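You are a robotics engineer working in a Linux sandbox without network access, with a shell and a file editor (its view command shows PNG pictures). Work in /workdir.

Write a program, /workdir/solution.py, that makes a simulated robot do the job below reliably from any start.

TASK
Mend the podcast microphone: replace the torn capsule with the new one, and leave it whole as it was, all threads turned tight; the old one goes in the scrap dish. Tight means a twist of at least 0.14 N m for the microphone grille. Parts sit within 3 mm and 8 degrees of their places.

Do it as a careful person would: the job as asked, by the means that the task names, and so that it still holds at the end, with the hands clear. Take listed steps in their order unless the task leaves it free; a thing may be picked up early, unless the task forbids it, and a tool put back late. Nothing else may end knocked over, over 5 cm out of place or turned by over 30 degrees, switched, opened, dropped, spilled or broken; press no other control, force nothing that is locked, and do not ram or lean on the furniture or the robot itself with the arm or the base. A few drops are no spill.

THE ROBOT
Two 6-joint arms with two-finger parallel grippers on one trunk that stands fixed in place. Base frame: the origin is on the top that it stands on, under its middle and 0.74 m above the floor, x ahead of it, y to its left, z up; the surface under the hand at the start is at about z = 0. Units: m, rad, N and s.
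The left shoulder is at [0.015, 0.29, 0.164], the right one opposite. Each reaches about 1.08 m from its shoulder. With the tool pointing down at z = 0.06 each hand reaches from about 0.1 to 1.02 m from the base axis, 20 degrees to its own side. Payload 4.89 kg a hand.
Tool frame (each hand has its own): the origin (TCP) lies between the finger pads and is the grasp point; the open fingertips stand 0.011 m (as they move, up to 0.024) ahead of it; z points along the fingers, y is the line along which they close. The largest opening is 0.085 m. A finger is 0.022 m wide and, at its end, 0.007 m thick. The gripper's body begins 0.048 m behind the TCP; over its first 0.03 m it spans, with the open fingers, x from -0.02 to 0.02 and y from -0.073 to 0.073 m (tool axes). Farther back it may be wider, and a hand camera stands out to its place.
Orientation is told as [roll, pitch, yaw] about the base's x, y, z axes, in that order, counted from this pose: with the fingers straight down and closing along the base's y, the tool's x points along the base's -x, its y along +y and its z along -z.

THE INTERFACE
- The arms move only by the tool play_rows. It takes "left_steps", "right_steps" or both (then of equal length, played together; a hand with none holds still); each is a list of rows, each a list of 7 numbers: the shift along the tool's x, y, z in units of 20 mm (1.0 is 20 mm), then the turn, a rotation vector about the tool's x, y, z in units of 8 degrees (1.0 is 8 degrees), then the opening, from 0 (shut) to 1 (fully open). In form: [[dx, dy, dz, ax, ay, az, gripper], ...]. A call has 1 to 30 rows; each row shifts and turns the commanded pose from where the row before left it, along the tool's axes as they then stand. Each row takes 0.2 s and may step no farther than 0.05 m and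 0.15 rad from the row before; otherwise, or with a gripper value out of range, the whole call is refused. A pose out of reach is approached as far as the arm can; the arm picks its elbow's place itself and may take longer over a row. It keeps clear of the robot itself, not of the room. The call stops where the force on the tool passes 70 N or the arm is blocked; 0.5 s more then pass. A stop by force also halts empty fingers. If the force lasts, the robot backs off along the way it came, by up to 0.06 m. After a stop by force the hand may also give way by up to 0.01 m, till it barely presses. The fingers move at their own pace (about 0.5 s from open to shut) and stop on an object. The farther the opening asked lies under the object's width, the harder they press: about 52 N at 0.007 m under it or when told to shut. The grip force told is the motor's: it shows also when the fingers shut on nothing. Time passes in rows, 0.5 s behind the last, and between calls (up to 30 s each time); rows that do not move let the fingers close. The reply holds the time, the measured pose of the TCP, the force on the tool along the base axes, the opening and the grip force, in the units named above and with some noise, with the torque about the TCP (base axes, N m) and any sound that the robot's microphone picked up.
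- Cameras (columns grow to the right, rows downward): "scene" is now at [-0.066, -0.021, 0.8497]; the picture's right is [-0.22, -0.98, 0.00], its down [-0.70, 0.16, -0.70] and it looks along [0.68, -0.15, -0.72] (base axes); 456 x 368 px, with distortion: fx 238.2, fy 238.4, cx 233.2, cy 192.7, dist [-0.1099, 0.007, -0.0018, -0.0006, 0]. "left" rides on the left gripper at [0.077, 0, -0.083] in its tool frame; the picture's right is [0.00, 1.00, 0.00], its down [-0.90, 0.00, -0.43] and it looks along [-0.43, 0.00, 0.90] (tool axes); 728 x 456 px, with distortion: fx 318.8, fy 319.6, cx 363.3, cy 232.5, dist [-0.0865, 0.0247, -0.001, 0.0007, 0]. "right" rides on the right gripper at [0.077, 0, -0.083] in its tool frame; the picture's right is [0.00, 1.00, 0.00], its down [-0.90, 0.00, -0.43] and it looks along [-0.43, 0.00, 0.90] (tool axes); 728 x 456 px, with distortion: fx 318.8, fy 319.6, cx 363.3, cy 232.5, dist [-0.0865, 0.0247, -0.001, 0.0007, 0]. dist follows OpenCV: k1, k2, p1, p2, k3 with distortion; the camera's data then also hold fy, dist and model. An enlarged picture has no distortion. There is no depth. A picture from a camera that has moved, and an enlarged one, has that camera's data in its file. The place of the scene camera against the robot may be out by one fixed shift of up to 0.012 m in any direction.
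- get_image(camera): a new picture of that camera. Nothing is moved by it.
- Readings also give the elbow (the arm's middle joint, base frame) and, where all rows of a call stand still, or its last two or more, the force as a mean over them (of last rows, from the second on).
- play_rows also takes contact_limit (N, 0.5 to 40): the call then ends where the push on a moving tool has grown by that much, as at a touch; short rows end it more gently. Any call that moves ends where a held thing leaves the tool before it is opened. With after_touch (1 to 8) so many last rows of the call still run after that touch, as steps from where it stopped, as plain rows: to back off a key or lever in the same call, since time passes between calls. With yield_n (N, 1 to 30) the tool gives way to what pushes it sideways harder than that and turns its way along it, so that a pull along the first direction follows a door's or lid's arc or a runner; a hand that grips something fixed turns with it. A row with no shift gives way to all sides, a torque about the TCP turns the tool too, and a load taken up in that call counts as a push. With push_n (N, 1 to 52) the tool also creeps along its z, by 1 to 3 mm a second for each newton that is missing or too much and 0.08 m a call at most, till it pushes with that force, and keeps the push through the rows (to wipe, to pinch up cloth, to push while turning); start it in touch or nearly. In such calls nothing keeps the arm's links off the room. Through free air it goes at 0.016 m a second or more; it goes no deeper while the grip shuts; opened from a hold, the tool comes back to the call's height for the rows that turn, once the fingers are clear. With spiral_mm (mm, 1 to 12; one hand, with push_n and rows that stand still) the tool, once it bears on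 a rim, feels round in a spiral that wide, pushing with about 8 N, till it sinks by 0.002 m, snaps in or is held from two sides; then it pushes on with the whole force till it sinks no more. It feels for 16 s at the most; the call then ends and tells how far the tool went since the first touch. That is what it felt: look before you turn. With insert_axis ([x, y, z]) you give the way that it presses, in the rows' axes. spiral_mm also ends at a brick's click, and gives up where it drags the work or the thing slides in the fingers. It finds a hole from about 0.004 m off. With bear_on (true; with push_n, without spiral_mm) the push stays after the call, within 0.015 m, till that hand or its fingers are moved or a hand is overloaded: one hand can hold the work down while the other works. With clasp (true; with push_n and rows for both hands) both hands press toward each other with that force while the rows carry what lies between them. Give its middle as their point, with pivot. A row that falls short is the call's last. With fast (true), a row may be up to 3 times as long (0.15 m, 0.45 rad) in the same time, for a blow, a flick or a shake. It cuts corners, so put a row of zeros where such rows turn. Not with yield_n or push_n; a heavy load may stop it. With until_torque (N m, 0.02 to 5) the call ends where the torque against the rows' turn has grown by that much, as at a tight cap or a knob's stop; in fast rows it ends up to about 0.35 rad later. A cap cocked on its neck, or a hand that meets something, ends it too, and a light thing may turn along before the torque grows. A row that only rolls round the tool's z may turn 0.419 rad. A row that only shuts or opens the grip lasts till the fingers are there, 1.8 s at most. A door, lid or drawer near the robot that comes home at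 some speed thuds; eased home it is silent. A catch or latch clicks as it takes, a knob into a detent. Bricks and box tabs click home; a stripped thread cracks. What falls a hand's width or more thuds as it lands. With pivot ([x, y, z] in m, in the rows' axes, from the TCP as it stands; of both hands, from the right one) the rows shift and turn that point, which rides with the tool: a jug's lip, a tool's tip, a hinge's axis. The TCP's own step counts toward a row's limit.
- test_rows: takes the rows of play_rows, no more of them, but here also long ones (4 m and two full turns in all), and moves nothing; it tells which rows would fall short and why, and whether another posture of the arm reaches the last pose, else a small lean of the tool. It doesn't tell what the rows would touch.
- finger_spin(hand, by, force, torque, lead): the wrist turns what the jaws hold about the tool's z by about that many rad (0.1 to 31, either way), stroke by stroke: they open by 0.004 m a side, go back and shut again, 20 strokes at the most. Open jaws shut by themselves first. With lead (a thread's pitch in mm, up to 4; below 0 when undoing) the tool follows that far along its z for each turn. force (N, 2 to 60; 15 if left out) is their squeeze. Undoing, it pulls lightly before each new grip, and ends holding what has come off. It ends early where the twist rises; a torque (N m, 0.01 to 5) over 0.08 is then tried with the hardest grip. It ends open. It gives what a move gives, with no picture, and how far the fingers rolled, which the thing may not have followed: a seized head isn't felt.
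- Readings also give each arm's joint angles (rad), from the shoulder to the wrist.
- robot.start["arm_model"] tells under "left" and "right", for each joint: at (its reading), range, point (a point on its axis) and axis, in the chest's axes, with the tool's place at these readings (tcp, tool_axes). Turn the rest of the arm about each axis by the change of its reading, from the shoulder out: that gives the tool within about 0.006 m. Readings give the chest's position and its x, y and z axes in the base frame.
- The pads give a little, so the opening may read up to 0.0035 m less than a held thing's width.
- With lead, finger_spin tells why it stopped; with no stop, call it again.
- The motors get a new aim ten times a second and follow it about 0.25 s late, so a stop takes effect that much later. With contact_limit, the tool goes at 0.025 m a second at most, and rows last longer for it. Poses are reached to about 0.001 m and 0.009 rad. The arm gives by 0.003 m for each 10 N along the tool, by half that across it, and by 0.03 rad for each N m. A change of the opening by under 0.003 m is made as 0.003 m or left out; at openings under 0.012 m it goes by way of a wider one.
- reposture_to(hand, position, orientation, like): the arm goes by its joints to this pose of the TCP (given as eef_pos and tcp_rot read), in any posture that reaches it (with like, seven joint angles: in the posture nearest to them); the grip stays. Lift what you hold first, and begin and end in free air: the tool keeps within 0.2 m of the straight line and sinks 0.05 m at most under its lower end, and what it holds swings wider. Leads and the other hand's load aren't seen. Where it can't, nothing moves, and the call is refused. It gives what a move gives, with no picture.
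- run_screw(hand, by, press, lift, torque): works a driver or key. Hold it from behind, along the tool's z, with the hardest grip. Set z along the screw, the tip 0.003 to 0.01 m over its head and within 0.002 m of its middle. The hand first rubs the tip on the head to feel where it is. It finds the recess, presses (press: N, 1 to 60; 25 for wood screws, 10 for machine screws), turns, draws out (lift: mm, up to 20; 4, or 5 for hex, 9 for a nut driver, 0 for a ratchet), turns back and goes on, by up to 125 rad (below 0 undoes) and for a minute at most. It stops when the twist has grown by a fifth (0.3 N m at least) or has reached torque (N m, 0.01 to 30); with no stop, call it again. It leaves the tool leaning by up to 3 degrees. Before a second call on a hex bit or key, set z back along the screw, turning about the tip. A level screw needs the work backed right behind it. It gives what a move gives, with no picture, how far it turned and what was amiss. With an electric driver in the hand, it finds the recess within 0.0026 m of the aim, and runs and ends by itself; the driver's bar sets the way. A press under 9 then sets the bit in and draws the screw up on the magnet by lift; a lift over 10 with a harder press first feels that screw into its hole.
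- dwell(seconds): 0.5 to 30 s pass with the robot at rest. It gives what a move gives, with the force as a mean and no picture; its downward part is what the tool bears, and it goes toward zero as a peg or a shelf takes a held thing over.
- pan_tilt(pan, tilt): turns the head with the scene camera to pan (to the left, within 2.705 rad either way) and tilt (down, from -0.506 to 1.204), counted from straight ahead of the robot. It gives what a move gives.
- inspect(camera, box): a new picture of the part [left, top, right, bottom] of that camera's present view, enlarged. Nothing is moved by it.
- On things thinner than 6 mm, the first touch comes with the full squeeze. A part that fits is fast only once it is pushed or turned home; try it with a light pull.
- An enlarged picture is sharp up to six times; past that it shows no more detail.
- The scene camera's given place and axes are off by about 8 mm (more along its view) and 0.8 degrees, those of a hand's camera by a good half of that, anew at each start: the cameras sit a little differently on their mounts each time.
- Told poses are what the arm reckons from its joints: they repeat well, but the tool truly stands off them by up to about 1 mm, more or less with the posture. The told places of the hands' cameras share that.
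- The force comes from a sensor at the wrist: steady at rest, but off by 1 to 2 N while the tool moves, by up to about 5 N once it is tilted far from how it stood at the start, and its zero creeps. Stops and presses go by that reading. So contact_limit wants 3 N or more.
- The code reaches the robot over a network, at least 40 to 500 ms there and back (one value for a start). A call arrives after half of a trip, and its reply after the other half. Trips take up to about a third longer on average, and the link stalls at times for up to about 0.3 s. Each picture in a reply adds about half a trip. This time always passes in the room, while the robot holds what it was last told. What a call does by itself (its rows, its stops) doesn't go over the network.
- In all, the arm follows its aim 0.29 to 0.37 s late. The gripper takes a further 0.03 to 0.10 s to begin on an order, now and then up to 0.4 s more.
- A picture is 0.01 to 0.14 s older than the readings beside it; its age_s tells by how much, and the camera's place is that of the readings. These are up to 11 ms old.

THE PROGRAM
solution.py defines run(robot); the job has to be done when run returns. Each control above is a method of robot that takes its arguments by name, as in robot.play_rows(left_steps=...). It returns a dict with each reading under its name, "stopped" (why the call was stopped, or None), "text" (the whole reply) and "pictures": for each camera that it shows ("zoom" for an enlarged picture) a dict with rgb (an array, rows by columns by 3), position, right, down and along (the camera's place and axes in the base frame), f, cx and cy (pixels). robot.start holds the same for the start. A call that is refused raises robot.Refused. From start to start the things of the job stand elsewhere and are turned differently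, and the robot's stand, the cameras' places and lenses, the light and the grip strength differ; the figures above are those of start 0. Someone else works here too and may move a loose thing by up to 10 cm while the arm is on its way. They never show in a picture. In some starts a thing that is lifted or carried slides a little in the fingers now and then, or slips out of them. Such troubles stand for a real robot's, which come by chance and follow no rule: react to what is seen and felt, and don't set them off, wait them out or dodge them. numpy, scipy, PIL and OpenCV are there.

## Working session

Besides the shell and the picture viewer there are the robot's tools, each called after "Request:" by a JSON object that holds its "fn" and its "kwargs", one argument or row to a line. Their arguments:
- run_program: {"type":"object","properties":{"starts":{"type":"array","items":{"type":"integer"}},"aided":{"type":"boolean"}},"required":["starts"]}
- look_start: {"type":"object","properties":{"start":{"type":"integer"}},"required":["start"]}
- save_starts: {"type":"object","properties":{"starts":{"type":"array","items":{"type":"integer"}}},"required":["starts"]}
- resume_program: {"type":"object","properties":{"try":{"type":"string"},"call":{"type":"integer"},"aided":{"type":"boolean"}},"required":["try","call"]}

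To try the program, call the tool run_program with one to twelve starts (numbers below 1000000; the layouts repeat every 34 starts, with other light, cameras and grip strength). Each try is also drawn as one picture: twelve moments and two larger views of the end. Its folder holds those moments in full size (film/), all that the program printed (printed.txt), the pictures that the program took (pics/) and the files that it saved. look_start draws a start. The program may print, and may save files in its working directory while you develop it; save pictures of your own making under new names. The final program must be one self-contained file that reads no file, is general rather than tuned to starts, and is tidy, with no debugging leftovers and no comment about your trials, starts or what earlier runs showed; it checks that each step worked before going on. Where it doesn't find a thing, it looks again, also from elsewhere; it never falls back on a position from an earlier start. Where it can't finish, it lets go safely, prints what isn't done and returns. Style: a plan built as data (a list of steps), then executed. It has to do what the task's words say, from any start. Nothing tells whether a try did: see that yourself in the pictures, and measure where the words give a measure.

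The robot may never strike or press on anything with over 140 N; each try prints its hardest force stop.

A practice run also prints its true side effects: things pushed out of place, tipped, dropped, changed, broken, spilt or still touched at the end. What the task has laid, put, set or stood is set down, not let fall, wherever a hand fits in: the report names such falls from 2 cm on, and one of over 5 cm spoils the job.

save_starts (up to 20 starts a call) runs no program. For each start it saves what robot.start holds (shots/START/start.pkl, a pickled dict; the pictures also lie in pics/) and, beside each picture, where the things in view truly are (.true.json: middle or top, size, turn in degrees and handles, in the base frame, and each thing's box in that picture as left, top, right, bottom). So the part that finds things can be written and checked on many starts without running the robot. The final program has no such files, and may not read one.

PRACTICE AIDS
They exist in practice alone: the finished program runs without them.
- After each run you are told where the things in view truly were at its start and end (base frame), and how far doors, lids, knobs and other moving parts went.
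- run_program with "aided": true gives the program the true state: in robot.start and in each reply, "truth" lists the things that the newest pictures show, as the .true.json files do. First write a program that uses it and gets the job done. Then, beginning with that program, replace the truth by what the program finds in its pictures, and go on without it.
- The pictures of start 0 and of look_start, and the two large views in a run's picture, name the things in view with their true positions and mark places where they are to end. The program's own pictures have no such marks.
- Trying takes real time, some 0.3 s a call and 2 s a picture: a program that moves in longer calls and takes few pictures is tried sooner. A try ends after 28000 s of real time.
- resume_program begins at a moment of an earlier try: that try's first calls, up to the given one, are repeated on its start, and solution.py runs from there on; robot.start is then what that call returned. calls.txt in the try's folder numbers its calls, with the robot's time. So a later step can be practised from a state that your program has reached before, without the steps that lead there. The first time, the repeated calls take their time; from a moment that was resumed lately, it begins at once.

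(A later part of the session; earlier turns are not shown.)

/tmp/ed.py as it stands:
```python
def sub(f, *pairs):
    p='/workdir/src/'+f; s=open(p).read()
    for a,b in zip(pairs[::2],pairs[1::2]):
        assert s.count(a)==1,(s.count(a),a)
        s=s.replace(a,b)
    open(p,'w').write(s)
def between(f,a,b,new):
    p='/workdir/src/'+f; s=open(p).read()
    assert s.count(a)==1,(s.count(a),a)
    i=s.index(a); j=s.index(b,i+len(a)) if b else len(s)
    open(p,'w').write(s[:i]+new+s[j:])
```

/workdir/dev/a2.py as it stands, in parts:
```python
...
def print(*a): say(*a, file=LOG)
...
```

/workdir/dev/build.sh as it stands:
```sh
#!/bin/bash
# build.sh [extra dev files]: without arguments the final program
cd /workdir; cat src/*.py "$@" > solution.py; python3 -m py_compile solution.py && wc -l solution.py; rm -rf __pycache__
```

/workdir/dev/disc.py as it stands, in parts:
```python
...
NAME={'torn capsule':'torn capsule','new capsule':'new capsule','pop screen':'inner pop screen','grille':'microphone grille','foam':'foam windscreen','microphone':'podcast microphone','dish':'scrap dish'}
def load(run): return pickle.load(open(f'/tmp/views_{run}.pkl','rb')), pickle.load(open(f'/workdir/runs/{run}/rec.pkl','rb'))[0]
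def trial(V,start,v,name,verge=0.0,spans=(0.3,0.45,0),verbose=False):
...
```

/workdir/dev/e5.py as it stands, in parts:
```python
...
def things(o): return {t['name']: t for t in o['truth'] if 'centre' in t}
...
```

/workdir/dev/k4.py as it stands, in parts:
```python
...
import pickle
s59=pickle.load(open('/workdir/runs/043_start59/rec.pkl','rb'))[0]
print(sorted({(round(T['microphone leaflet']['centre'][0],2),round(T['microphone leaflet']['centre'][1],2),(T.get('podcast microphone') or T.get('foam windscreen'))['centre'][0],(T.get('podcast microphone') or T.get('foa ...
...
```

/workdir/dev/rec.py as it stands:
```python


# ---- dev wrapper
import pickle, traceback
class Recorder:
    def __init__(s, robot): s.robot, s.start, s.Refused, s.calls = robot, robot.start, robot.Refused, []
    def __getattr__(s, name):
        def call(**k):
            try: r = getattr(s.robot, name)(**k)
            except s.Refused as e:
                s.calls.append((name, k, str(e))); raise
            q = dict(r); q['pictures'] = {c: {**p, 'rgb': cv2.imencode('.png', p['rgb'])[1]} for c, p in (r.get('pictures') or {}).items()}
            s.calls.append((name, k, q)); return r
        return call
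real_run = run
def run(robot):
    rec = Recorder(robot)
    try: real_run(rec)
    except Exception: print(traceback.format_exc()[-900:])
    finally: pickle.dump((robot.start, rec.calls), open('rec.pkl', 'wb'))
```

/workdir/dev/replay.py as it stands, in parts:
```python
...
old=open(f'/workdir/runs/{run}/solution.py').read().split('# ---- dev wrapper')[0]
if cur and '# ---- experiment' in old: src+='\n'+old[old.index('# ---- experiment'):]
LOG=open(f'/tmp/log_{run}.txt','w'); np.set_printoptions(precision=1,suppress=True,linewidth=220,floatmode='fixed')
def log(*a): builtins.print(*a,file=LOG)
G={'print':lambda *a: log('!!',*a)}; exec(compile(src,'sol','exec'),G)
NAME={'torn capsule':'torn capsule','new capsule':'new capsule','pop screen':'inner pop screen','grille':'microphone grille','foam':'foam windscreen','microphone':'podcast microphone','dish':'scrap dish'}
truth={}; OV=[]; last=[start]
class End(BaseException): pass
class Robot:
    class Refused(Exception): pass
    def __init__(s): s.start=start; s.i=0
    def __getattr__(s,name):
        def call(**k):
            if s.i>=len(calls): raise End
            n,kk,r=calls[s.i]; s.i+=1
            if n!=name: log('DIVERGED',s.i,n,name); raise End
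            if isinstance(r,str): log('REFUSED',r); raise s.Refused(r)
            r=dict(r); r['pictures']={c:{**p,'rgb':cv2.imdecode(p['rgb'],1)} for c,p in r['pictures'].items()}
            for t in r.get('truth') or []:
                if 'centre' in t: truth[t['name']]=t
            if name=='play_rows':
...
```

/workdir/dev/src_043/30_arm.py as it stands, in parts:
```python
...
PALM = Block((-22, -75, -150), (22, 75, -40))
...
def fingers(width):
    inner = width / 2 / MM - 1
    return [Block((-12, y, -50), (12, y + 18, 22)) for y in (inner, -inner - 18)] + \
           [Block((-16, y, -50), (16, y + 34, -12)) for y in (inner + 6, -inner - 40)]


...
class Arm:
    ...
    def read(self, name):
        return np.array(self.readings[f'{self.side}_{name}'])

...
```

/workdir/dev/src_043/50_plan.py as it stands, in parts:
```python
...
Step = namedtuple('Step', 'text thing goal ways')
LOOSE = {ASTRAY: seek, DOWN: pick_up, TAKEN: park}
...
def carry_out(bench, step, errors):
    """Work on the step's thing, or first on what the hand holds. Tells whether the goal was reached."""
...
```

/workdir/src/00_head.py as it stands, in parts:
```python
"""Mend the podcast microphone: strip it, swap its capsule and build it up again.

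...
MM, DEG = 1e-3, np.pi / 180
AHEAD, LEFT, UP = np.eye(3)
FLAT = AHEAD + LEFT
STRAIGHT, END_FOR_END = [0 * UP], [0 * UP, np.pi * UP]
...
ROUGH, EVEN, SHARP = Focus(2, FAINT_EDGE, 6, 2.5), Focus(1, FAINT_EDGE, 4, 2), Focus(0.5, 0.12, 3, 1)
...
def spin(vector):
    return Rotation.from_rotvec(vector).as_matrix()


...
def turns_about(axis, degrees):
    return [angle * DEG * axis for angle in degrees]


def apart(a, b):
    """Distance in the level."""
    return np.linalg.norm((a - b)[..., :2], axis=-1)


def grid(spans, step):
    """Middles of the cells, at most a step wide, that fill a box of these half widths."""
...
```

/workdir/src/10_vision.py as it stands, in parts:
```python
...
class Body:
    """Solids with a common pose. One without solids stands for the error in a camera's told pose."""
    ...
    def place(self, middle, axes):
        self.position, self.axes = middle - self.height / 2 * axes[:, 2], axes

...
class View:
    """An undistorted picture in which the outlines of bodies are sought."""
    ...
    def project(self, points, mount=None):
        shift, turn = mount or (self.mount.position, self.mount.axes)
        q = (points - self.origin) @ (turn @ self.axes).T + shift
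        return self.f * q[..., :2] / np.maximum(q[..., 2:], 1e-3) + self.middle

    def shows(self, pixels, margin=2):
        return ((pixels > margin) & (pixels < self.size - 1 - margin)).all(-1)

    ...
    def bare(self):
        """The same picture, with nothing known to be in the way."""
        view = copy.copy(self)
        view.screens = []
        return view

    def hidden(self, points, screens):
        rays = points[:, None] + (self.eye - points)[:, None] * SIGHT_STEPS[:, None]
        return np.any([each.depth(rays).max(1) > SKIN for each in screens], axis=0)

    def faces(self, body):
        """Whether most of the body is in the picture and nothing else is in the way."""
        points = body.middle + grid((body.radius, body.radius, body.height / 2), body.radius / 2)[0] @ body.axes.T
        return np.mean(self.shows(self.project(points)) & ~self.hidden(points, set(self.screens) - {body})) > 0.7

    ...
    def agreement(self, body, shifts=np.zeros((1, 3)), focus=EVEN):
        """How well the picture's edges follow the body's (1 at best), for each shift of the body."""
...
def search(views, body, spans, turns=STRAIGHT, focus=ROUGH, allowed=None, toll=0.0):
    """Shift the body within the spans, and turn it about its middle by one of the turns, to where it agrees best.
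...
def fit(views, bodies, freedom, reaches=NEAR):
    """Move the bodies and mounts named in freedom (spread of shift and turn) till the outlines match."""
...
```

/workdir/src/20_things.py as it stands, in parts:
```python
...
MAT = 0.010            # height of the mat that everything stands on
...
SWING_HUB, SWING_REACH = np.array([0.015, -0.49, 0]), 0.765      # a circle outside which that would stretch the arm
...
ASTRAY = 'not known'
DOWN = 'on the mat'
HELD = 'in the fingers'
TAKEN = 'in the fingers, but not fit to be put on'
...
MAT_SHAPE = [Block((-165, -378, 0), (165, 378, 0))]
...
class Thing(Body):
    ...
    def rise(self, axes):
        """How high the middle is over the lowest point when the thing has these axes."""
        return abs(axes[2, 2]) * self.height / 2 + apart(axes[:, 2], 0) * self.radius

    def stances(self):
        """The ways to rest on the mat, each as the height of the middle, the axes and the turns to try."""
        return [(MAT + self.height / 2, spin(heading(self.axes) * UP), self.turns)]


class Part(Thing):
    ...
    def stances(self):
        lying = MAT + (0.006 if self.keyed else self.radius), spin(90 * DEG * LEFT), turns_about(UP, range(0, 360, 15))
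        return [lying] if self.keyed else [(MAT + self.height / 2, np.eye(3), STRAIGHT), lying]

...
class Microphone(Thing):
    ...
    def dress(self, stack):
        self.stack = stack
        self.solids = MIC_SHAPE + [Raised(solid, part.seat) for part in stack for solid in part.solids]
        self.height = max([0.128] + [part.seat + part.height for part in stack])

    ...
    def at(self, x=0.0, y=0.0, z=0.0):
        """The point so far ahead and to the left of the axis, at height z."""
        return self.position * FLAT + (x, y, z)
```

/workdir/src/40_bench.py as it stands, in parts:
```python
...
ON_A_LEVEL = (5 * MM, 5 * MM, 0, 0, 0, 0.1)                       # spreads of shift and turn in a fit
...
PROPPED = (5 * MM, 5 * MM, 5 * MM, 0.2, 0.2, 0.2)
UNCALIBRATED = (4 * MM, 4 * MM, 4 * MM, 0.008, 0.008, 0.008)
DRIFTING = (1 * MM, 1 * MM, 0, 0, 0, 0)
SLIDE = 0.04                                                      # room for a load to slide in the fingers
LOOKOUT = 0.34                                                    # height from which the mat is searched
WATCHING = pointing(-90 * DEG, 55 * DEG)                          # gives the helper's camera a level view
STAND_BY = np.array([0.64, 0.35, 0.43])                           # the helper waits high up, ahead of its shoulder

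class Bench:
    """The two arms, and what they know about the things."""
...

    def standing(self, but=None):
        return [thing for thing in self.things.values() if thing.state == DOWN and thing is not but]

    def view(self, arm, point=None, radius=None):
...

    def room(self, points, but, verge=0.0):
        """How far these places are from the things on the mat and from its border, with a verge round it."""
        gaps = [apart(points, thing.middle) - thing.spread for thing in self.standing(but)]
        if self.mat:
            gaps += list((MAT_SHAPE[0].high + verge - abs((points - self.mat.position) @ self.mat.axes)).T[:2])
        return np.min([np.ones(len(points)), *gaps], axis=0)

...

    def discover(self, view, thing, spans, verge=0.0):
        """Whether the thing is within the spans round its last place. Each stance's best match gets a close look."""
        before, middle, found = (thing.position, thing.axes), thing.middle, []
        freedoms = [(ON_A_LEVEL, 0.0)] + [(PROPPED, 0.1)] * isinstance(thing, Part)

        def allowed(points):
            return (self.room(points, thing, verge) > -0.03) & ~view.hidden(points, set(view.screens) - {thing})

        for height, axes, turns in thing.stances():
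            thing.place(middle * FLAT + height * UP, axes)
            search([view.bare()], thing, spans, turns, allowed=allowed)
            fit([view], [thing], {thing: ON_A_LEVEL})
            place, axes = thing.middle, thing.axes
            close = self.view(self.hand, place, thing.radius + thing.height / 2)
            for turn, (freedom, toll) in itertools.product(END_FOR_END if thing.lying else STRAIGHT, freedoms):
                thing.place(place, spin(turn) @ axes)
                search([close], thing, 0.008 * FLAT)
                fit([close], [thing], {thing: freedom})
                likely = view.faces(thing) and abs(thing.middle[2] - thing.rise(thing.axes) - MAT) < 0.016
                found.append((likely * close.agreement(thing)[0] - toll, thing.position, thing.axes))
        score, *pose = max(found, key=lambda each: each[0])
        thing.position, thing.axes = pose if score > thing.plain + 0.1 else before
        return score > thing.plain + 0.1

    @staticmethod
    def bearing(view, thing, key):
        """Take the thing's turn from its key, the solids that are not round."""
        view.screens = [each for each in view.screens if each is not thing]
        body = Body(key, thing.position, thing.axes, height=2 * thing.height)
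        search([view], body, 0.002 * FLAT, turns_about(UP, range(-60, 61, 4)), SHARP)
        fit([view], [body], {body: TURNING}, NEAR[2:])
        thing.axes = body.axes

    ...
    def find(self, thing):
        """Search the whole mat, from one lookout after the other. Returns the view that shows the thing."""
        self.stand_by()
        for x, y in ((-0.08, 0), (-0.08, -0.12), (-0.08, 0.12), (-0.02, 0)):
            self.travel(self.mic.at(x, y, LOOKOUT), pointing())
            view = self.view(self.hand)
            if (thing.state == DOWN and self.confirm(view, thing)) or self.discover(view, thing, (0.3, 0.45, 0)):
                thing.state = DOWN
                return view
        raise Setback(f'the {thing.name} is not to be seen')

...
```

View /tmp/s.png

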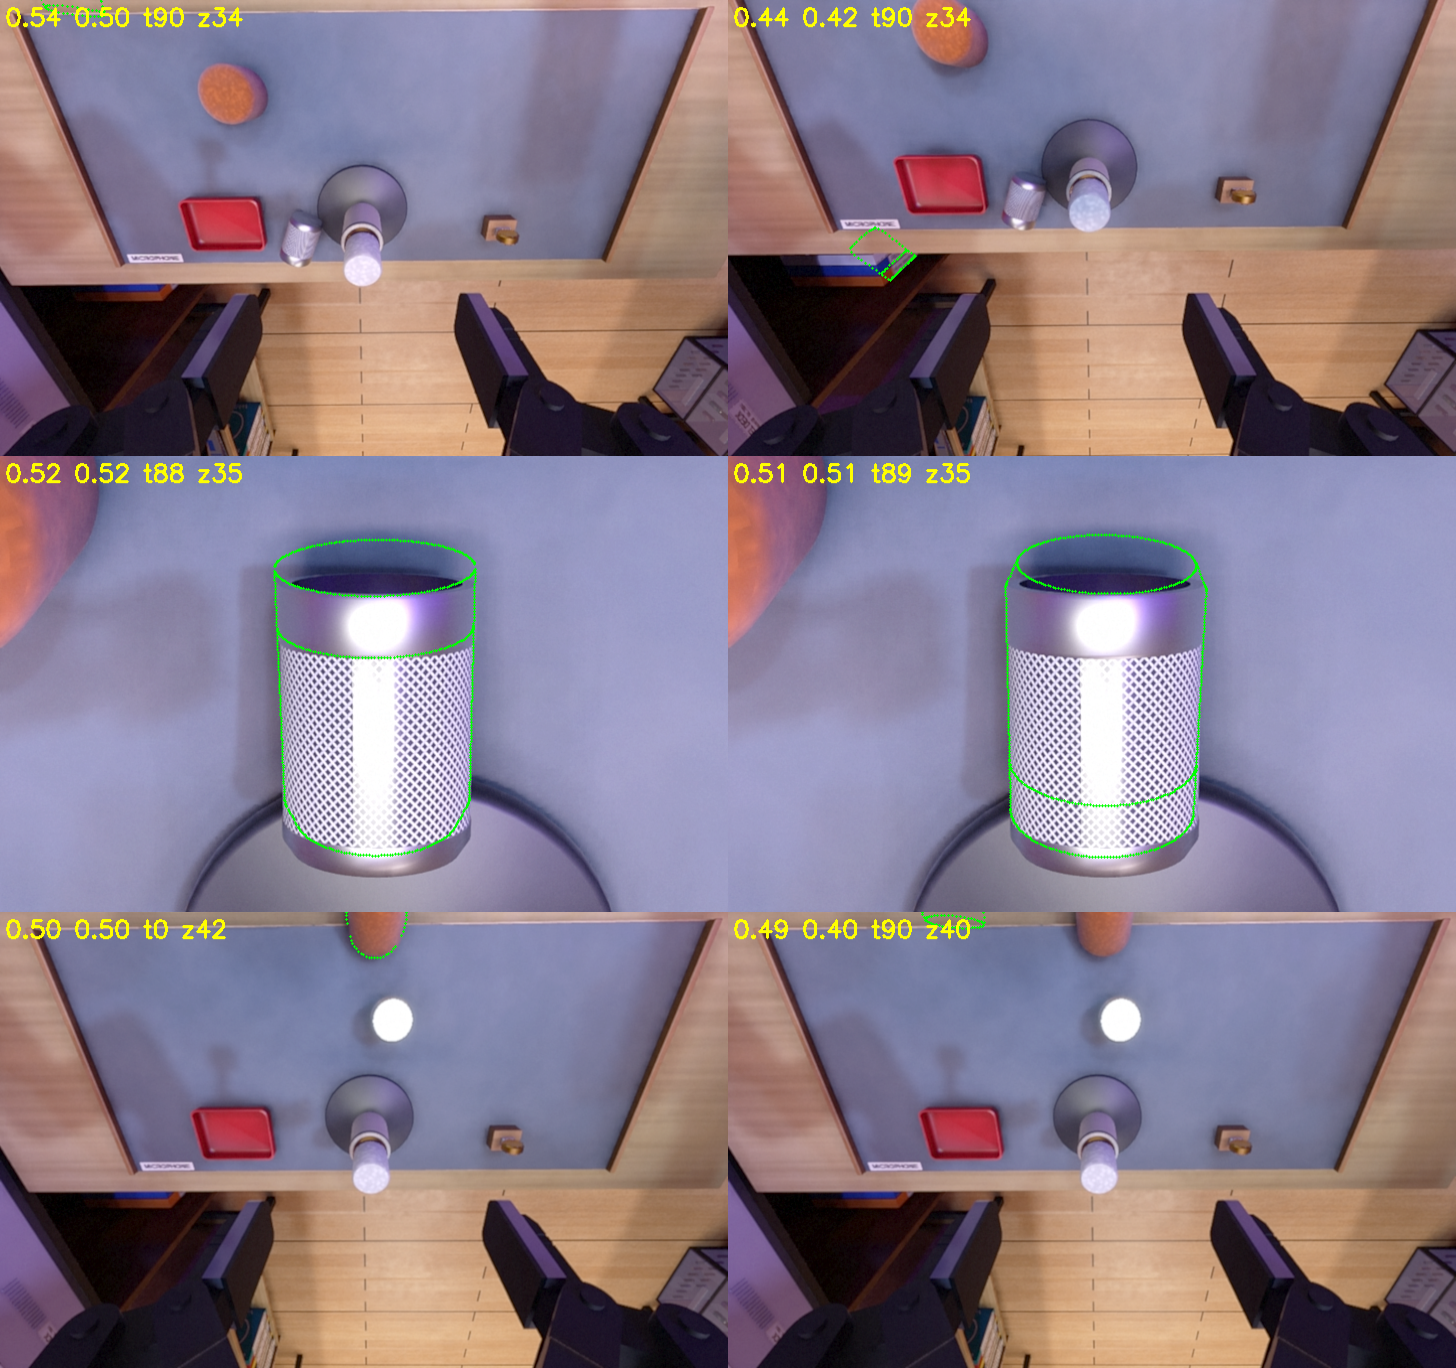

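```bash
cd /workdir; cat > dev/disc3.py <<'E'
import sys; src=open('/workdir/dev/disc.py').read().split("if __name__")[0]; exec(src)
# collect wide views with a lying part
cases=[]
for f in sorted(glob.glob('/tmp/views_0[34]*.pkl')):
    run=f[11:-4]; V=pickle.load(open(f,'rb')); seen=set()
    for v in V:
        if v['side']!='right' or v['who'][0] not in('find','review'): continue
        for name in('grille','pop screen','foam'):
            T=v['truth'].get(NAME[name])
            if not T or T['tilt']<60 or T['centre'][2]>0.05 or v['things'][name][2] in(HELD,TAKEN): continue
            key=(name,tuple(np.round(T['centre'],2)),tuple(np.round(v['pic']['position']/0.03)))
            if key in seen: continue
            seen.add(key); cases.append((run,name,v))
pickle.dump(cases,open('/tmp/cases.pkl','wb'))
import collections; print(collections.Counter((c[1],c[2]['who'][0]) for c in cases))
E
python3 dev/disc3.py; cat > dev/disc4.py <<'E'
import sys; src=open('/workdir/dev/disc.py').read().split("if __name__")[0]; exec(src)
cases=pickle.load(open('/tmp/cases.pkl','rb')); start=pickle.load(open('/workdir/shots/4/start.pkl','rb'))
cases=[c for c in cases if c[2]['who'][0]=='find']+[c for c in cases if c[2]['who'][0]!='find'][::4]
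FOCI=eval(sys.argv[1])
for run,name,v in cases[int(sys.argv[2])::2]:
    class R: pass
    R.start=start; b=Bench(R)
    for n,(p,a,s) in v['things'].items(): t=b.things[n]; t.position,t.axes,t.state=p,a,s
    b.mic.dress([b.things[n] for n in v['stack']]); b.mat=Body(MAT_SHAPE,b.mic.position+[-0.07,0,0])
    m=Body(); m.position,m.axes=v['mount']; t=b.things[name]; T=v['truth'][NAME[name]]; c=np.array(T['centre'])
    solid=[x for x in b.things.values() if x.state!=ASTRAY and x is not b.dish and x not in b.mic.stack and x is not t]
    view=View({**v['pic'],'rgb':cv2.imdecode(v['pic']['rgb'],1)},m,[Body([PALM,*fingers(x[2])],x[0],x[1]) for x in v['arms'].values()]+solid)
    h,axes,turns=t.stances()[-1]; t.place(c,axes)
    if not view.faces(t): continue
    out=[]
    for focus in FOCI:
        t.place(c*FLAT+h*UP,axes); search([view.bare()],t,0.01*FLAT,turns,focus); s1=view.bare().agreement(t,focus=focus)[0]
        al=lambda p:(b.room(p,t)>0)&view.shows(view.project(p),20)&~view.hidden(p,view.screens)&(apart(p,c)>0.04)
        t.place(b.mat.position*FLAT+h*UP,axes); search([view.bare()],t,(0.17,0.38,0),turns,focus,allowed=al); s2=view.bare().agreement(t,focus=focus)[0]
        out.append(f"{s1:.2f}/{s2:.2f}{'!' if s2>s1 else ' '}")
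    print(run[4:],v['ov'],name,v['who'][0],((c-b.mic.position)*1e3).round(),T['tilt'],*out,flush=True)
E
F="[ROUGH,Focus(1,FAINT_EDGE,4,2),Focus(1,0.04,4,2)]"; (OMP_NUM_THREADS=1 timeout 540 python3 dev/disc4.py "$F" 0 > /tmp/a.txt & OMP_NUM_THREADS=1 timeout 540 python3 dev/disc4.py "$F" 1 > /tmp/b.txt; wait); sort /tmp/a.txt /tmp/b.txt
```

```text
Counter({('grille', 'review'): 29, ('pop screen', 'review'): 19, ('grille', 'find'): 18, ('pop screen', 'find'): 4})
start101 122 grille review [-106.0  -34.0   24.0] 90 0.58/0.33  0.64/0.34  0.58/0.30 
start101 26 pop screen review [-103.0  137.0   19.0] 90 0.65/0.39  0.73/0.43  0.71/0.35 
start101 98 grille review [-145.0  145.0   23.0] 90 0.52/0.46  0.61/0.44  0.56/0.31 
start104 114 grille review [-145.0  144.0   23.0] 90 0.52/0.47  0.61/0.42  0.56/0.39 
start104 144 grille find [-93.0  -6.0  30.0] 78 0.44/0.23  0.49/0.34  0.44/0.30 
start104 148 grille find [-93.0  -6.0  30.0] 78 0.47/0.27  0.50/0.26  0.45/0.20 
start104 152 grille find [-93.0  -6.0  30.0] 78 0.49/0.33  0.55/0.36  0.50/0.27 
start104 156 grille find [-93.0  -6.0  30.0] 78 0.56/0.23  0.61/0.33  0.56/0.30 
start104 160 grille find [-93.0  -6.0  30.0] 78 0.44/0.24  0.47/0.23  0.43/0.32 
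start104 164 grille find [-93.0  -6.0  30.0] 78 0.48/0.29  0.49/0.26  0.44/0.20 
start104 196 grille find [-93.0  -6.0  30.0] 78 0.48/0.29  0.52/0.26  0.46/0.20 
start104 200 grille find [-93.0  -6.0  30.0] 78 0.49/0.32  0.54/0.36  0.48/0.26 
start104 204 grille find [-93.0  -6.0  30.0] 78 0.55/0.22  0.59/0.24  0.54/0.31 
start104 220 grille find [-93.0  -6.0  30.0] 78 0.56/0.22  0.61/0.22  0.56/0.28 
start104 248 grille find [-93.0  -6.0  30.0] 78 0.50/0.32  0.55/0.36  0.49/0.27 
start104 34 pop screen review [-185.0   98.0   19.0] 90 0.75/0.50  0.80/0.45  0.78/0.42 
start121 129 grille find [ 36.0 -89.0  24.0] 90 0.41/0.32  0.45/0.37  0.41/0.32 
start121 133 grille find [ 36.0 -89.0  24.0] 90 0.40/0.34  0.45/0.31  0.42/0.26 
start121 137 grille find [ 36.0 -89.0  24.0] 90 0.38/0.31  0.39/0.26  0.34/0.34 
start121 141 grille find [ 36.0 -89.0  24.0] 90 0.39/0.20  0.44/0.35  0.41/0.31 
start121 227 grille review [-144.0  147.0   24.0] 90 0.51/0.47  0.60/0.33  0.55/0.33 
start121 261 grille review [-95.0 -70.0  24.0] 90 0.56/0.46  0.59/0.44  0.55/0.41 
start121 44 pop screen review [-146.0  147.0   19.0] 90 0.75/0.39  0.79/0.39  0.77/0.35 
start125 32 pop screen find [-119.0  180.0   19.0] 90 0.61/0.43  0.60/0.31  0.59/0.24 
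start125 34 pop screen find [-119.0  180.0   19.0] 90 0.62/0.43  0.66/0.40  0.64/0.28 
start125 58 pop screen review [-177.0  268.0   19.0] 90 0.69/0.42  0.63/0.45  0.59/0.41 
start133 103 grille review [-108.0  -37.0   24.0] 90 0.63/0.47  0.69/0.41  0.65/0.36 
start133 113 grille find [-109.0  -38.0   24.0] 90 0.43/0.55! 0.48/0.54! 0.45/0.47!
start133 117 grille find [-109.0  -38.0   24.0] 90 0.40/0.51! 0.48/0.52! 0.46/0.42 
start133 121 grille find [-109.0  -38.0   24.0] 90 0.56/0.48  0.60/0.48  0.56/0.38 
start133 150 grille review [-115.0   65.0   24.0] 90 0.64/0.47  0.68/0.46  0.62/0.43 
start59 57 pop screen find [-145.0  145.0   19.0] 90 0.60/0.31  0.67/0.32  0.65/0.25 
start59 65 pop screen find [-145.0  145.0   19.0] 90 0.61/0.50  0.67/0.30  0.65/0.25 
```

```bash
cd /workdir; python3 - <<'E'
exec(open('dev/ed.py').read())
sub('40_bench.py',
"""    def standing(self, but=None):
        return [thing for thing in self.things.values() if thing.state == DOWN and thing is not but]
""","""    def standing(self, *but):
        return [thing for thing in self.things.values() if thing.state == DOWN and thing not in but]
""",
"""DRIFTING = (1 * MM, 1 * MM, 0, 0, 0, 0)
""","""DRIFTING = (1 * MM, 1 * MM, 0, 0, 0, 0)
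TILTS = [turn for axis in (AHEAD, LEFT) for turn in turns_about(axis, (-30, -15, 15, 30))]
""",
"""LOOKOUT = 0.34                                                    # height from which the mat is searched
""","""LOOKOUT = 0.34                                                    # height from which the mat is searched
LOOKOUTS = [(-0.08, 0, 0), (-0.08, -0.12, 0), (-0.08, 0.12, 0), (-0.02, 0, 0), (-0.18, 0, 0.06)]   # x, y, verge
""")
between('40_bench.py',"    def room(self, points, but, verge=0.0):","    # ways",
'''    def inland(self, points):
        """How far these places are within the mat's border."""
        return (MAT_SHAPE[0].high - abs((points - self.mat.position) @ self.mat.axes))[:, :2].min(1) if self.mat else 1

    def room(self, points, *but):
        """How far these places are from the things on the mat."""
        gaps = [apart(points, thing.middle) - thing.spread for thing in self.standing(*but)]
        return np.min([np.ones(len(points)), *gaps], axis=0)

    def free_spot(self, part, bay):
        spots = self.mic.position + grid((0.25, 0.25, 0), 0.01)[0]
        spots = spots[apart(spots, SWING_HUB) < SWING_REACH - 0.01]
        cramped = np.maximum(part.radius + 0.045 - np.minimum(self.room(spots, part), self.inland(spots)), 0)
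        return spots[np.argmin(apart(spots, self.mic.at(-0.14, bay)) + 10 * cramped)]

''')
between('40_bench.py',"    def discover(self, view, thing, spans, verge=0.0):","    @staticmethod",
'''    def discover(self, view, thing, spans, verge=0.0):
        """Whether the thing is within the spans round its last place, and on the mat or a verge round it."""
        before, middle, found = (thing.position, thing.axes), thing.middle, []

        def possible(points):
            free = self.room(points, thing, self.mic if isinstance(thing, Part) else thing) > 0.005
            in_sight = view.shows(view.project(points), 20) & ~view.hidden(points, set(view.screens) - {thing})
            return free & in_sight & (self.inland(points) > -verge)

        for height, axes, turns in thing.stances():
            thing.place(middle * FLAT + height * UP, axes)
            search([view.bare()], thing, spans, turns, EVEN, possible)
            fit([view], [thing], {thing: ON_A_LEVEL})
            found += self.examine(thing) if view.faces(thing) else []
        score, *pose = max(found, key=lambda each: each[0], default=[0])
        thing.position, thing.axes = pose if score > thing.plain + 0.1 else before
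        return score > thing.plain + 0.1

    def examine(self, thing):
        """Take a close look at a rough match. Yields scored poses; a part may be end for end, or propped on something."""
        middle, axes = thing.middle, thing.axes
        view = self.view(self.hand, middle, thing.radius + thing.height / 2)
        ways = [(STRAIGHT, ON_A_LEVEL, 0.0)] + [(TILTS, PROPPED, 0.1)] * isinstance(thing, Part)
        for turn, (tilts, freedom, toll) in itertools.product(END_FOR_END if thing.lying else STRAIGHT, ways):
            thing.place(middle, spin(turn) @ axes)
            search([view], thing, 0.01 * FLAT, tilts)
            fit([view], [thing], {thing: freedom})
            if view.faces(thing) and abs(thing.middle[2] - thing.rise(thing.axes) - MAT) < 0.016:
                yield view.agreement(thing)[0] - toll, thing.position, thing.axes

''')
sub('40_bench.py',
"""        for x, y in ((-0.08, 0), (-0.08, -0.12), (-0.08, 0.12), (-0.02, 0)):
""","""        for x, y, verge in LOOKOUTS:
""",
"self.discover(view, thing, (0.3, 0.45, 0)):","self.discover(view, thing, (0.3, 0.45, 0), verge):")
E
sed -i 's/if .key. in k and isinstance(a\[0\],list) and isinstance(a\[0\]\[0\],tuple)/if "default" in k and "key" in k/' dev/disc.py
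(python3 dev/disc.py 043_start121 grille 0 129 133 137 141 & python3 dev/disc.py 043_start104 grille 0 128 144 148 152 156; wait);  python3 dev/disc.py 043_start133 foam 0.05 181 185
```

```text
ov129 grille False ww [0.41, 0.37, 0.5, 0.4, 0.33, 0.24]  11s
ov133 grille False ww [0.51, 0.31, 0.42, 0.23, 0.26, 0.21]  10s
ov137 grille False ww [0.35, 0.33, 0.41, 0.36, 0.32, 0.27]  10s
ov141 grille True wz [0.49, 0.41, 0.78, 0.56, 0.41, 0.3] err [ 2.0 -0.0  0.0] tilt 90/90 yaw 159/-201 11s
ov128 grille True zz [0.31, 0.31, 0.5, 0.71, 0.47, 0.54] err [ 1.2  0.6 -0.3] tilt 77/78 yaw -0/3 19s
ov144 grille False ww [0.32, 0.43, 0.37, 0.5, 0.39, 0.39]  10s
ov148 grille False ww [0.34, 0.26, 0.5, 0.39, 0.36, 0.37]  9s
ov152 grille False ww [0.32, 0.43, 0.52, 0.44, 0.4, 0.35]  11s
ov156 grille True wz [0.44, 0.4, 0.55, 0.7, 0.54, 0.45] err [ 0.7  1.3 -0.8] tilt 78/78 yaw -0/3 10s
ov181 foam False ww [0.45, 0.26, 0.41, 0.34]  10s
ov185 foam False w []  9s
```

```bash
cd /workdir; cat > dev/mk_get.py <<'E'
"""mk_get.py: harness that resumes a recorded state and fetches a part; the state is picked by the start's readings"""
import pickle,numpy as np,re
specs=[('043_start121','grille',129),('043_start104','grille',128),('043_start133','foam',173),('043_start59','pop screen',34)]
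S={}
for run,name,ov in specs:
    V=pickle.load(open(f'/tmp/views_{run}.pkl','rb')); v=next(v for v in V if v['ov']==ov)
    M=v['things']['microphone'][0]
    S[run]=dict(name=name,things={n:(p.tolist(),a.tolist(),s) for n,(p,a,s) in v['things'].items()},stack=v['stack'],mount=[x.tolist() for x in v['mount']])
    log=open(f'/tmp/log_{run}.txt').read(); i=log.index(f' ov[{ov}]'); j=max(log.rfind('\n== ',0,i),0)
    print(run,name,'resume at call',re.findall(r'#(\d+)',log[:j])[-1])
open('/workdir/dev/exp_get.py','w').write('''

# ---- experiment
STATES = %r
def run(robot):
    class W:
        Refused = robot.Refused
        start = dict(robot.start, pictures={s: robot.get_image(camera=s)['pictures'][s] for s in ('left', 'right')})
        def __getattr__(s, name): return getattr(robot, name)
    bench, errors, state = Bench(W()), (Setback, robot.Refused), STATES[WHICH]
    for n, (p, a, s) in state['things'].items():
        t = bench.things[n]; t.position, t.axes, t.state = np.array(p), np.array(a), s
    bench.mic.dress([bench.things[n] for n in state['stack']])
    bench.mat = Body(MAT_SHAPE, bench.mic.position + [-0.066, 0, 0])
    bench.hand.mount.position, bench.hand.mount.axes = map(np.array, state['mount'])
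    name = state['name']; t0 = bench.hand.readings['time']
    ok = carry_out(bench, Step('get', name, HELD, LOOSE), errors)
    print(ok, round(bench.hand.readings['time'] - t0), [(t['name'], t['centre'], t['tilt']) for t in bench.hand.readings['truth'] if name in t['name'] and 'centre' in t], bench.hand.position)
''' % S)
E
python3 dev/mk_get.py; cat > dev/get.sh <<'E'
#!/bin/bash
cd /workdir; (cat dev/exp_get.py; echo "WHICH = '$1'") > /tmp/exp_get.py; dev/build.sh /tmp/exp_get.py dev/rec.py
E
chmod +x dev/get.sh; dev/get.sh 043_start121
```

```text
043_start121 grille resume at call 381
043_start104 grille resume at call 405
043_start133 foam resume at call 513
043_start59 pop screen resume at call 147
1446 solution.py
```

Request:
{"fn": "resume_program", "kwargs": {
  "try": "043_start121",
  "call": 381,
  "aided": true
}}

```text
start 121: the program ran to its end; ended at 744 s after 90 calls; force stops 0; side effects: mic grille is still touched; picture: runs/044_start121/film.png
truly, at the start (base frame, m): foam windscreen middle [0.59, -0.015, 0.164], turned 90.0 degrees; new capsule middle [0.62, 0.185, 0.045], turned 90.0 degrees; microphone grille middle [0.59, -0.015, 0.153], turned 90.0 degrees; scrap dish top [0.61, -0.215, 0.014], turned 90.0 degrees; scrap dish middle [0.61, -0.215, 0.021], turned 90.0 degrees; podcast microphone middle [0.59, -0.015, 0.074], turned 90.0 degrees
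truly, at the end (base frame, m): inner pop screen middle [0.591, -0.015, 0.153], turned -168.0 degrees; foam windscreen middle [0.44, -0.161, 0.042], turned 150.0 degrees; new capsule middle [0.62, 0.185, 0.045], turned 90.0 degrees; microphone grille middle [0.446, 0.12, 0.062], turned -173.0 degrees; scrap dish top [0.61, -0.215, 0.014], turned 90.0 degrees; podcast microphone tray middle [0.52, -0.015, 0.016], turned 90.0 degrees; podcast microphone middle [0.592, -0.016, 0.074], turned 91.0 degrees; microphone leaflet middle [0.2, -0.067, 0.133], turned 88.0 degrees; scrap dish middle [0.61, -0.215, 0.021], turned 90.0 degrees
Setback in the step "get": the grille is not where it was.
Setback in the step "get": the grille is not where it was.
True 162 [('microphone grille', [0.446, 0.12, 0.062], 0)] [0.4481 0.1193 0.0745]
```

```bash
cd /workdir; dev/get.sh 043_start104
```

```text
1446 solution.py
```

Request:
{"fn": "resume_program", "kwargs": {
  "try": "043_start104",
  "call": 405,
  "aided": true
}}

```text
start 104: the program ran to its end; ended at 701 s after 74 calls; force stops 0; side effects: mic grille is still touched; picture: runs/045_start104/film.png
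truly, at the start (base frame, m): foam windscreen middle [0.59, -0.015, 0.164], turned 90.0 degrees; new capsule middle [0.62, 0.185, 0.045], turned 90.0 degrees; microphone grille middle [0.59, -0.015, 0.153], turned 90.0 degrees; scrap dish top [0.61, -0.215, 0.014], turned 90.0 degrees; podcast microphone middle [0.59, -0.015, 0.074], turned 90.0 degrees; scrap dish middle [0.61, -0.215, 0.021], turned 90.0 degrees; podcast microphone tray middle [0.52, -0.015, 0.016], turned 90.0 degrees
truly, at the end (base frame, m): inner pop screen middle [0.592, -0.015, 0.153], turned 56.0 degrees; foam windscreen middle [0.447, -0.12, 0.042], turned 90.0 degrees; new capsule middle [0.62, 0.185, 0.045], turned 90.0 degrees; microphone grille middle [0.447, 0.11, 0.063], turned -160.0 degrees; scrap dish top [0.61, -0.215, 0.014], turned 90.0 degrees; podcast microphone tray middle [0.52, -0.015, 0.016], turned 90.0 degrees; podcast microphone middle [0.592, -0.015, 0.074], turned 90.0 degrees; microphone leaflet middle [0.205, -0.073, 0.133], turned 99.0 degrees; scrap dish middle [0.61, -0.215, 0.021], turned 90.0 degrees
Setback in the step "get": the grille is not where it was put.
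Setback in the step "get": the grille is not where it was.
True 118 [('microphone grille', [0.447, 0.11, 0.063], 0)] [0.4483 0.1103 0.074 ]
```

```bash
cd /workdir; dev/get.sh 043_start133
```

```text
1446 solution.py
```

Request:
{"fn": "resume_program", "kwargs": {
  "try": "043_start133",
  "call": 513,
  "aided": true
}}

```text
start 133: the program ran to its end; ended at 771 s after 14 calls; force stops 0; side effects: mic foam is still touched; picture: runs/046_start133/film.png
truly, at the start (base frame, m): foam windscreen middle [0.59, -0.115, 0.164], turned 90.0 degrees; new capsule middle [0.62, 0.085, 0.045], turned 90.0 degrees; microphone grille middle [0.59, -0.115, 0.153], turned 90.0 degrees; scrap dish top [0.61, -0.315, 0.014], turned 90.0 degrees; scrap dish middle [0.61, -0.315, 0.021], turned 90.0 degrees; podcast microphone middle [0.59, -0.115, 0.074], turned 90.0 degrees; reel deck stop button middle [0.634, -0.775, 0.154], slid to -0.0 (shut 0.0, open 0.002); podcast microphone tray middle [0.52, -0.115, 0.016], turned 90.0 degrees; reel deck play button middle [0.676, -0.775, 0.154], slid to -0.0 (shut 0.0, open 0.002); reel deck wind button middle [0.718, -0.775, 0.154], slid to -0.0 (shut 0.0, open 0.002)
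truly, at the end (base frame, m): inner pop screen middle [0.59, -0.115, 0.153], turned -33.0 degrees; foam windscreen middle [0.347, -0.108, 0.063], turned 74.0 degrees; new capsule middle [0.62, 0.085, 0.045], turned 90.0 degrees; microphone grille middle [0.454, -0.09, 0.043], turned -56.0 degrees; scrap dish top [0.61, -0.315, 0.014], turned 90.0 degrees; microphone leaflet middle [0.238, -0.202, 0.133], turned 91.0 degrees; podcast microphone tray middle [0.52, -0.115, 0.016], turned 90.0 degrees; podcast microphone middle [0.59, -0.116, 0.074], turned 91.0 degrees; scrap dish middle [0.61, -0.315, 0.021], turned 90.0 degrees
truly, parts that move: reel deck stop button slides from 0 (shut) to 2 (open) mm: -0 at the start, -0 to -0 on the way, -0 at the end; reel deck play button slides from 0 (shut) to 2 (open) mm: -0 at the start, -0 to -0 on the way, -0 at the end; reel deck wind button slides from 0 (shut) to 2 (open) mm: -0 at the start, -0 to -0 on the way, -0 at the end
True 18 [('foam windscreen', [0.347, -0.108, 0.063], 33)] [ 0.3487 -0.1085  0.0635]
```

```bash
cd /workdir; dev/get.sh 043_start59
```

```text
1446 solution.py
```

Request:
{"fn": "resume_program", "kwargs": {
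  "try": "043_start59",
  "call": 147,
  "aided": true
}}

```text
start 59: the program ran to its end; ended at 328 s after 58 calls; force stops 0; side effects: mic screen is still touched; picture: runs/047_start59/film.png
truly, at the start (base frame, m): foam windscreen middle [0.59, 0.035, 0.164], turned 90.0 degrees; new capsule middle [0.62, 0.235, 0.045], turned 90.0 degrees; microphone grille middle [0.59, 0.035, 0.153], turned 90.0 degrees; scrap dish top [0.61, -0.165, 0.014], turned 90.0 degrees; scrap dish middle [0.61, -0.165, 0.021], turned 90.0 degrees; reel deck zero button middle [0.592, -0.625, 0.154], slid to -0.0 (shut 0.0, open 0.002); reel deck stop button middle [0.634, -0.625, 0.154], slid to -0.0 (shut 0.0, open 0.002); podcast microphone middle [0.59, 0.035, 0.074], turned 90.0 degrees; reel deck play button middle [0.676, -0.625, 0.154], slid to -0.0 (shut 0.0, open 0.002)
truly, at the end (base frame, m): inner pop screen middle [0.426, 0.133, 0.055], turned -147.0 degrees; foam windscreen middle [0.446, -0.07, 0.042], turned 91.0 degrees; new capsule middle [0.62, 0.235, 0.045], turned 90.0 degrees; microphone grille middle [0.447, 0.03, 0.043], turned 65.0 degrees; torn capsule middle [0.591, 0.034, 0.151], turned 91.0 degrees; scrap dish top [0.61, -0.165, 0.014], turned 90.0 degrees; podcast microphone tray middle [0.52, 0.035, 0.016], turned 90.0 degrees; podcast microphone middle [0.591, 0.034, 0.074], turned 91.0 degrees; microphone leaflet middle [0.187, 0.019, 0.133], turned 90.0 degrees; scrap dish middle [0.61, -0.165, 0.021], turned 90.0 degrees
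truly, parts that move: reel deck zero button slides from 0 (shut) to 2 (open) mm: -0 at the start, -0 to -0 on the way, -0 at the end; reel deck stop button slides from 0 (shut) to 2 (open) mm: -0 at the start, -0 to -0 on the way, -0 at the end; reel deck play button slides from 0 (shut) to 2 (open) mm: -0 at the start, -0 to -0 on the way, -0 at the end
True 96 [('inner pop screen', [0.426, 0.133, 0.055], 0)] [0.4266 0.1326 0.0688]
```

```bash
cd /workdir; (OMP_NUM_THREADS=1 timeout 560 python3 dev/replay.py 044_start121 & OMP_NUM_THREADS=1 timeout 560 python3 dev/replay.py 045_start104; wait); grep -v "^   \." /tmp/log_044_start121.txt | cut -c1-125 | grep -v "dish\|foam\|microphone ag" | head -70
```

```text
== seek grille t582.2
  > discover ov[0] grille ag [0.45] err [-90.5  93.8   9.0] yaw -0.0/-201 tilt 0.0/90
  > examine ov[1] grille ag [0.2] err [-92.7  95.4   9.0] yaw -0.0/-201 tilt 0.0/90
  > examine ov[2] grille ag [0.39] err [-80.7  99.3   8.4] yaw 0.0/-201 tilt 30.5/90
  > discover ov[3] grille ag [0.44] err [1.6 0.6 0.0] yaw 162.7/-201 tilt 90.0/90
  > examine ov[4] grille ag [0.81] err [1.8 0.4 0.0] yaw 159.2/-201 tilt 90.0/90
  > examine ov[5] grille ag [0.76] err [ 2.3 -0.1 -1.1] yaw 159.1/-201 tilt 88.6/90
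  > examine ov[6] grille ag [0.38] err [ 2.8 -0.5  0.0] yaw -16.8/-201 tilt 90.0/90
  > examine ov[7] grille ag [0.42] err [-0.4  0.9 -4.1] yaw -16.9/-201 tilt 67.6/90
== pick_up grille t587.1
  > confirm ov[8] grille ag [0.59] err [ 1.2 -1.0  0.0] yaw 158.4/-201 tilt 90.0/90
  > confirm ov[11] grille ag [0.79] err [ 1.7 -0.8  0.0] yaw 159.2/-201 tilt 90.0/90
== park grille t616.4
  > confirm ov[12] grille ag [0.73] err [ 1.3 -1.0  0.2] yaw 90.5/-270 tilt 90.4/90
  > confirm ov[13] grille ag [0.78] err [ 1.8 -0.3  0.2] yaw 90.5/-270 tilt 90.4/90
== pick_up grille t633.0
  > confirm ov[14] grille ag [0.62] err [ 1.8 -0.5  0.2] yaw 90.6/-270 tilt 90.4/90
  > confirm ov[16] grille ag [0.3] err [ 1.4 65.7  0.2] yaw 91.5/-269 tilt 90.4/90
!! Setback in the step "get": the grille is not where it was.
== seek grille t650.6
== pick_up grille t650.6
  > confirm ov[17] grille ag [0.06] err [ 185.6 -163.7    0.0] yaw 158.1/-269 tilt 90.0/90
  > discover ov[18] grille ag [0.37] err [ 113.5 -107.5    9.0] yaw 0.0/-269 tilt 0.0/90
  > examine ov[19] grille ag [0.21] err [ 112.1 -105.5    9.0] yaw -0.0/-269 tilt 0.0/90
  > examine ov[20] grille ag [0.32] err [ 124.1 -103.9    7.2] yaw -0.3/-269 tilt 30.4/90
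  > discover ov[21] grille ag [0.44] err [152.1 -93.7   0.0] yaw -74.1/-269 tilt 90.0/90
  > confirm ov[24] grille ag [0.12] err [ 178.8 -165.0    0.0] yaw 160.3/-269 tilt 90.0/90
!! Setback in the step "get": the grille is not where it was.
== seek grille t674.5
  > discover ov[25] grille ag [0.47] err [ 92.0 -59.4   9.0] yaw 0.0/-269 tilt 0.0/90
  > examine ov[26] grille ag [0.2] err [ 90.9 -50.8   9.0] yaw 0.0/-269 tilt 0.0/90
  > examine ov[27] grille ag [0.37] err [100.2 -53.0   8.1] yaw 0.0/-269 tilt 28.9/90
  > discover ov[28] grille ag [0.57] err [ 0.7 -1.2  0.0] yaw 91.4/-269 tilt 90.0/90
  > examine ov[29] grille ag [0.76] err [ 2.0 -0.4  0.0] yaw 90.6/-269 tilt 90.0/90
  > examine ov[30] grille ag [0.77] err [ 2.1 -0.6  1.2] yaw 91.4/-269 tilt 89.3/90
  > examine ov[31] grille ag [0.54] err [ 2.1 -0.5  0.0] yaw -89.0/-269 tilt 90.0/90
  > examine ov[32] grille ag [0.64] err [ 1.9 -0.0 -5.5] yaw -88.7/-269 tilt 89.8/90
== pick_up grille t682.2
  > confirm ov[33] grille ag [0.62] err [ 2.1 -0.6  0.0] yaw 90.9/-269 tilt 90.0/90
  > confirm ov[36] grille ag [0.81] err [2.1 0.2 0.0] yaw 91.0/-269 tilt 90.0/90
== park grille t712.0
  > confirm ov[37] grille ag [0.86] err [ 1.5 -1.6 -0.0] yaw 90.1/-263 tilt 0.0/0
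  > confirm ov[38] grille ag [0.84] err [ 2.2 -1.7 -0.0] yaw 90.1/-263 tilt 0.0/0
== pick_up grille t727.3
  > confirm ov[39] grille ag [0.81] err [ 1.8 -1.1 -0.0] yaw 90.1/-263 tilt 0.0/0
  > confirm ov[42] grille ag [0.74] err [ 2.0 -0.9 -0.0] yaw 90.0/-263 tilt 0.0/0
!! True 162 [('microphone grille', [0.446, 0.12, 0.062], 0)] [0.4 0.1 0.1]
cpu 31
```

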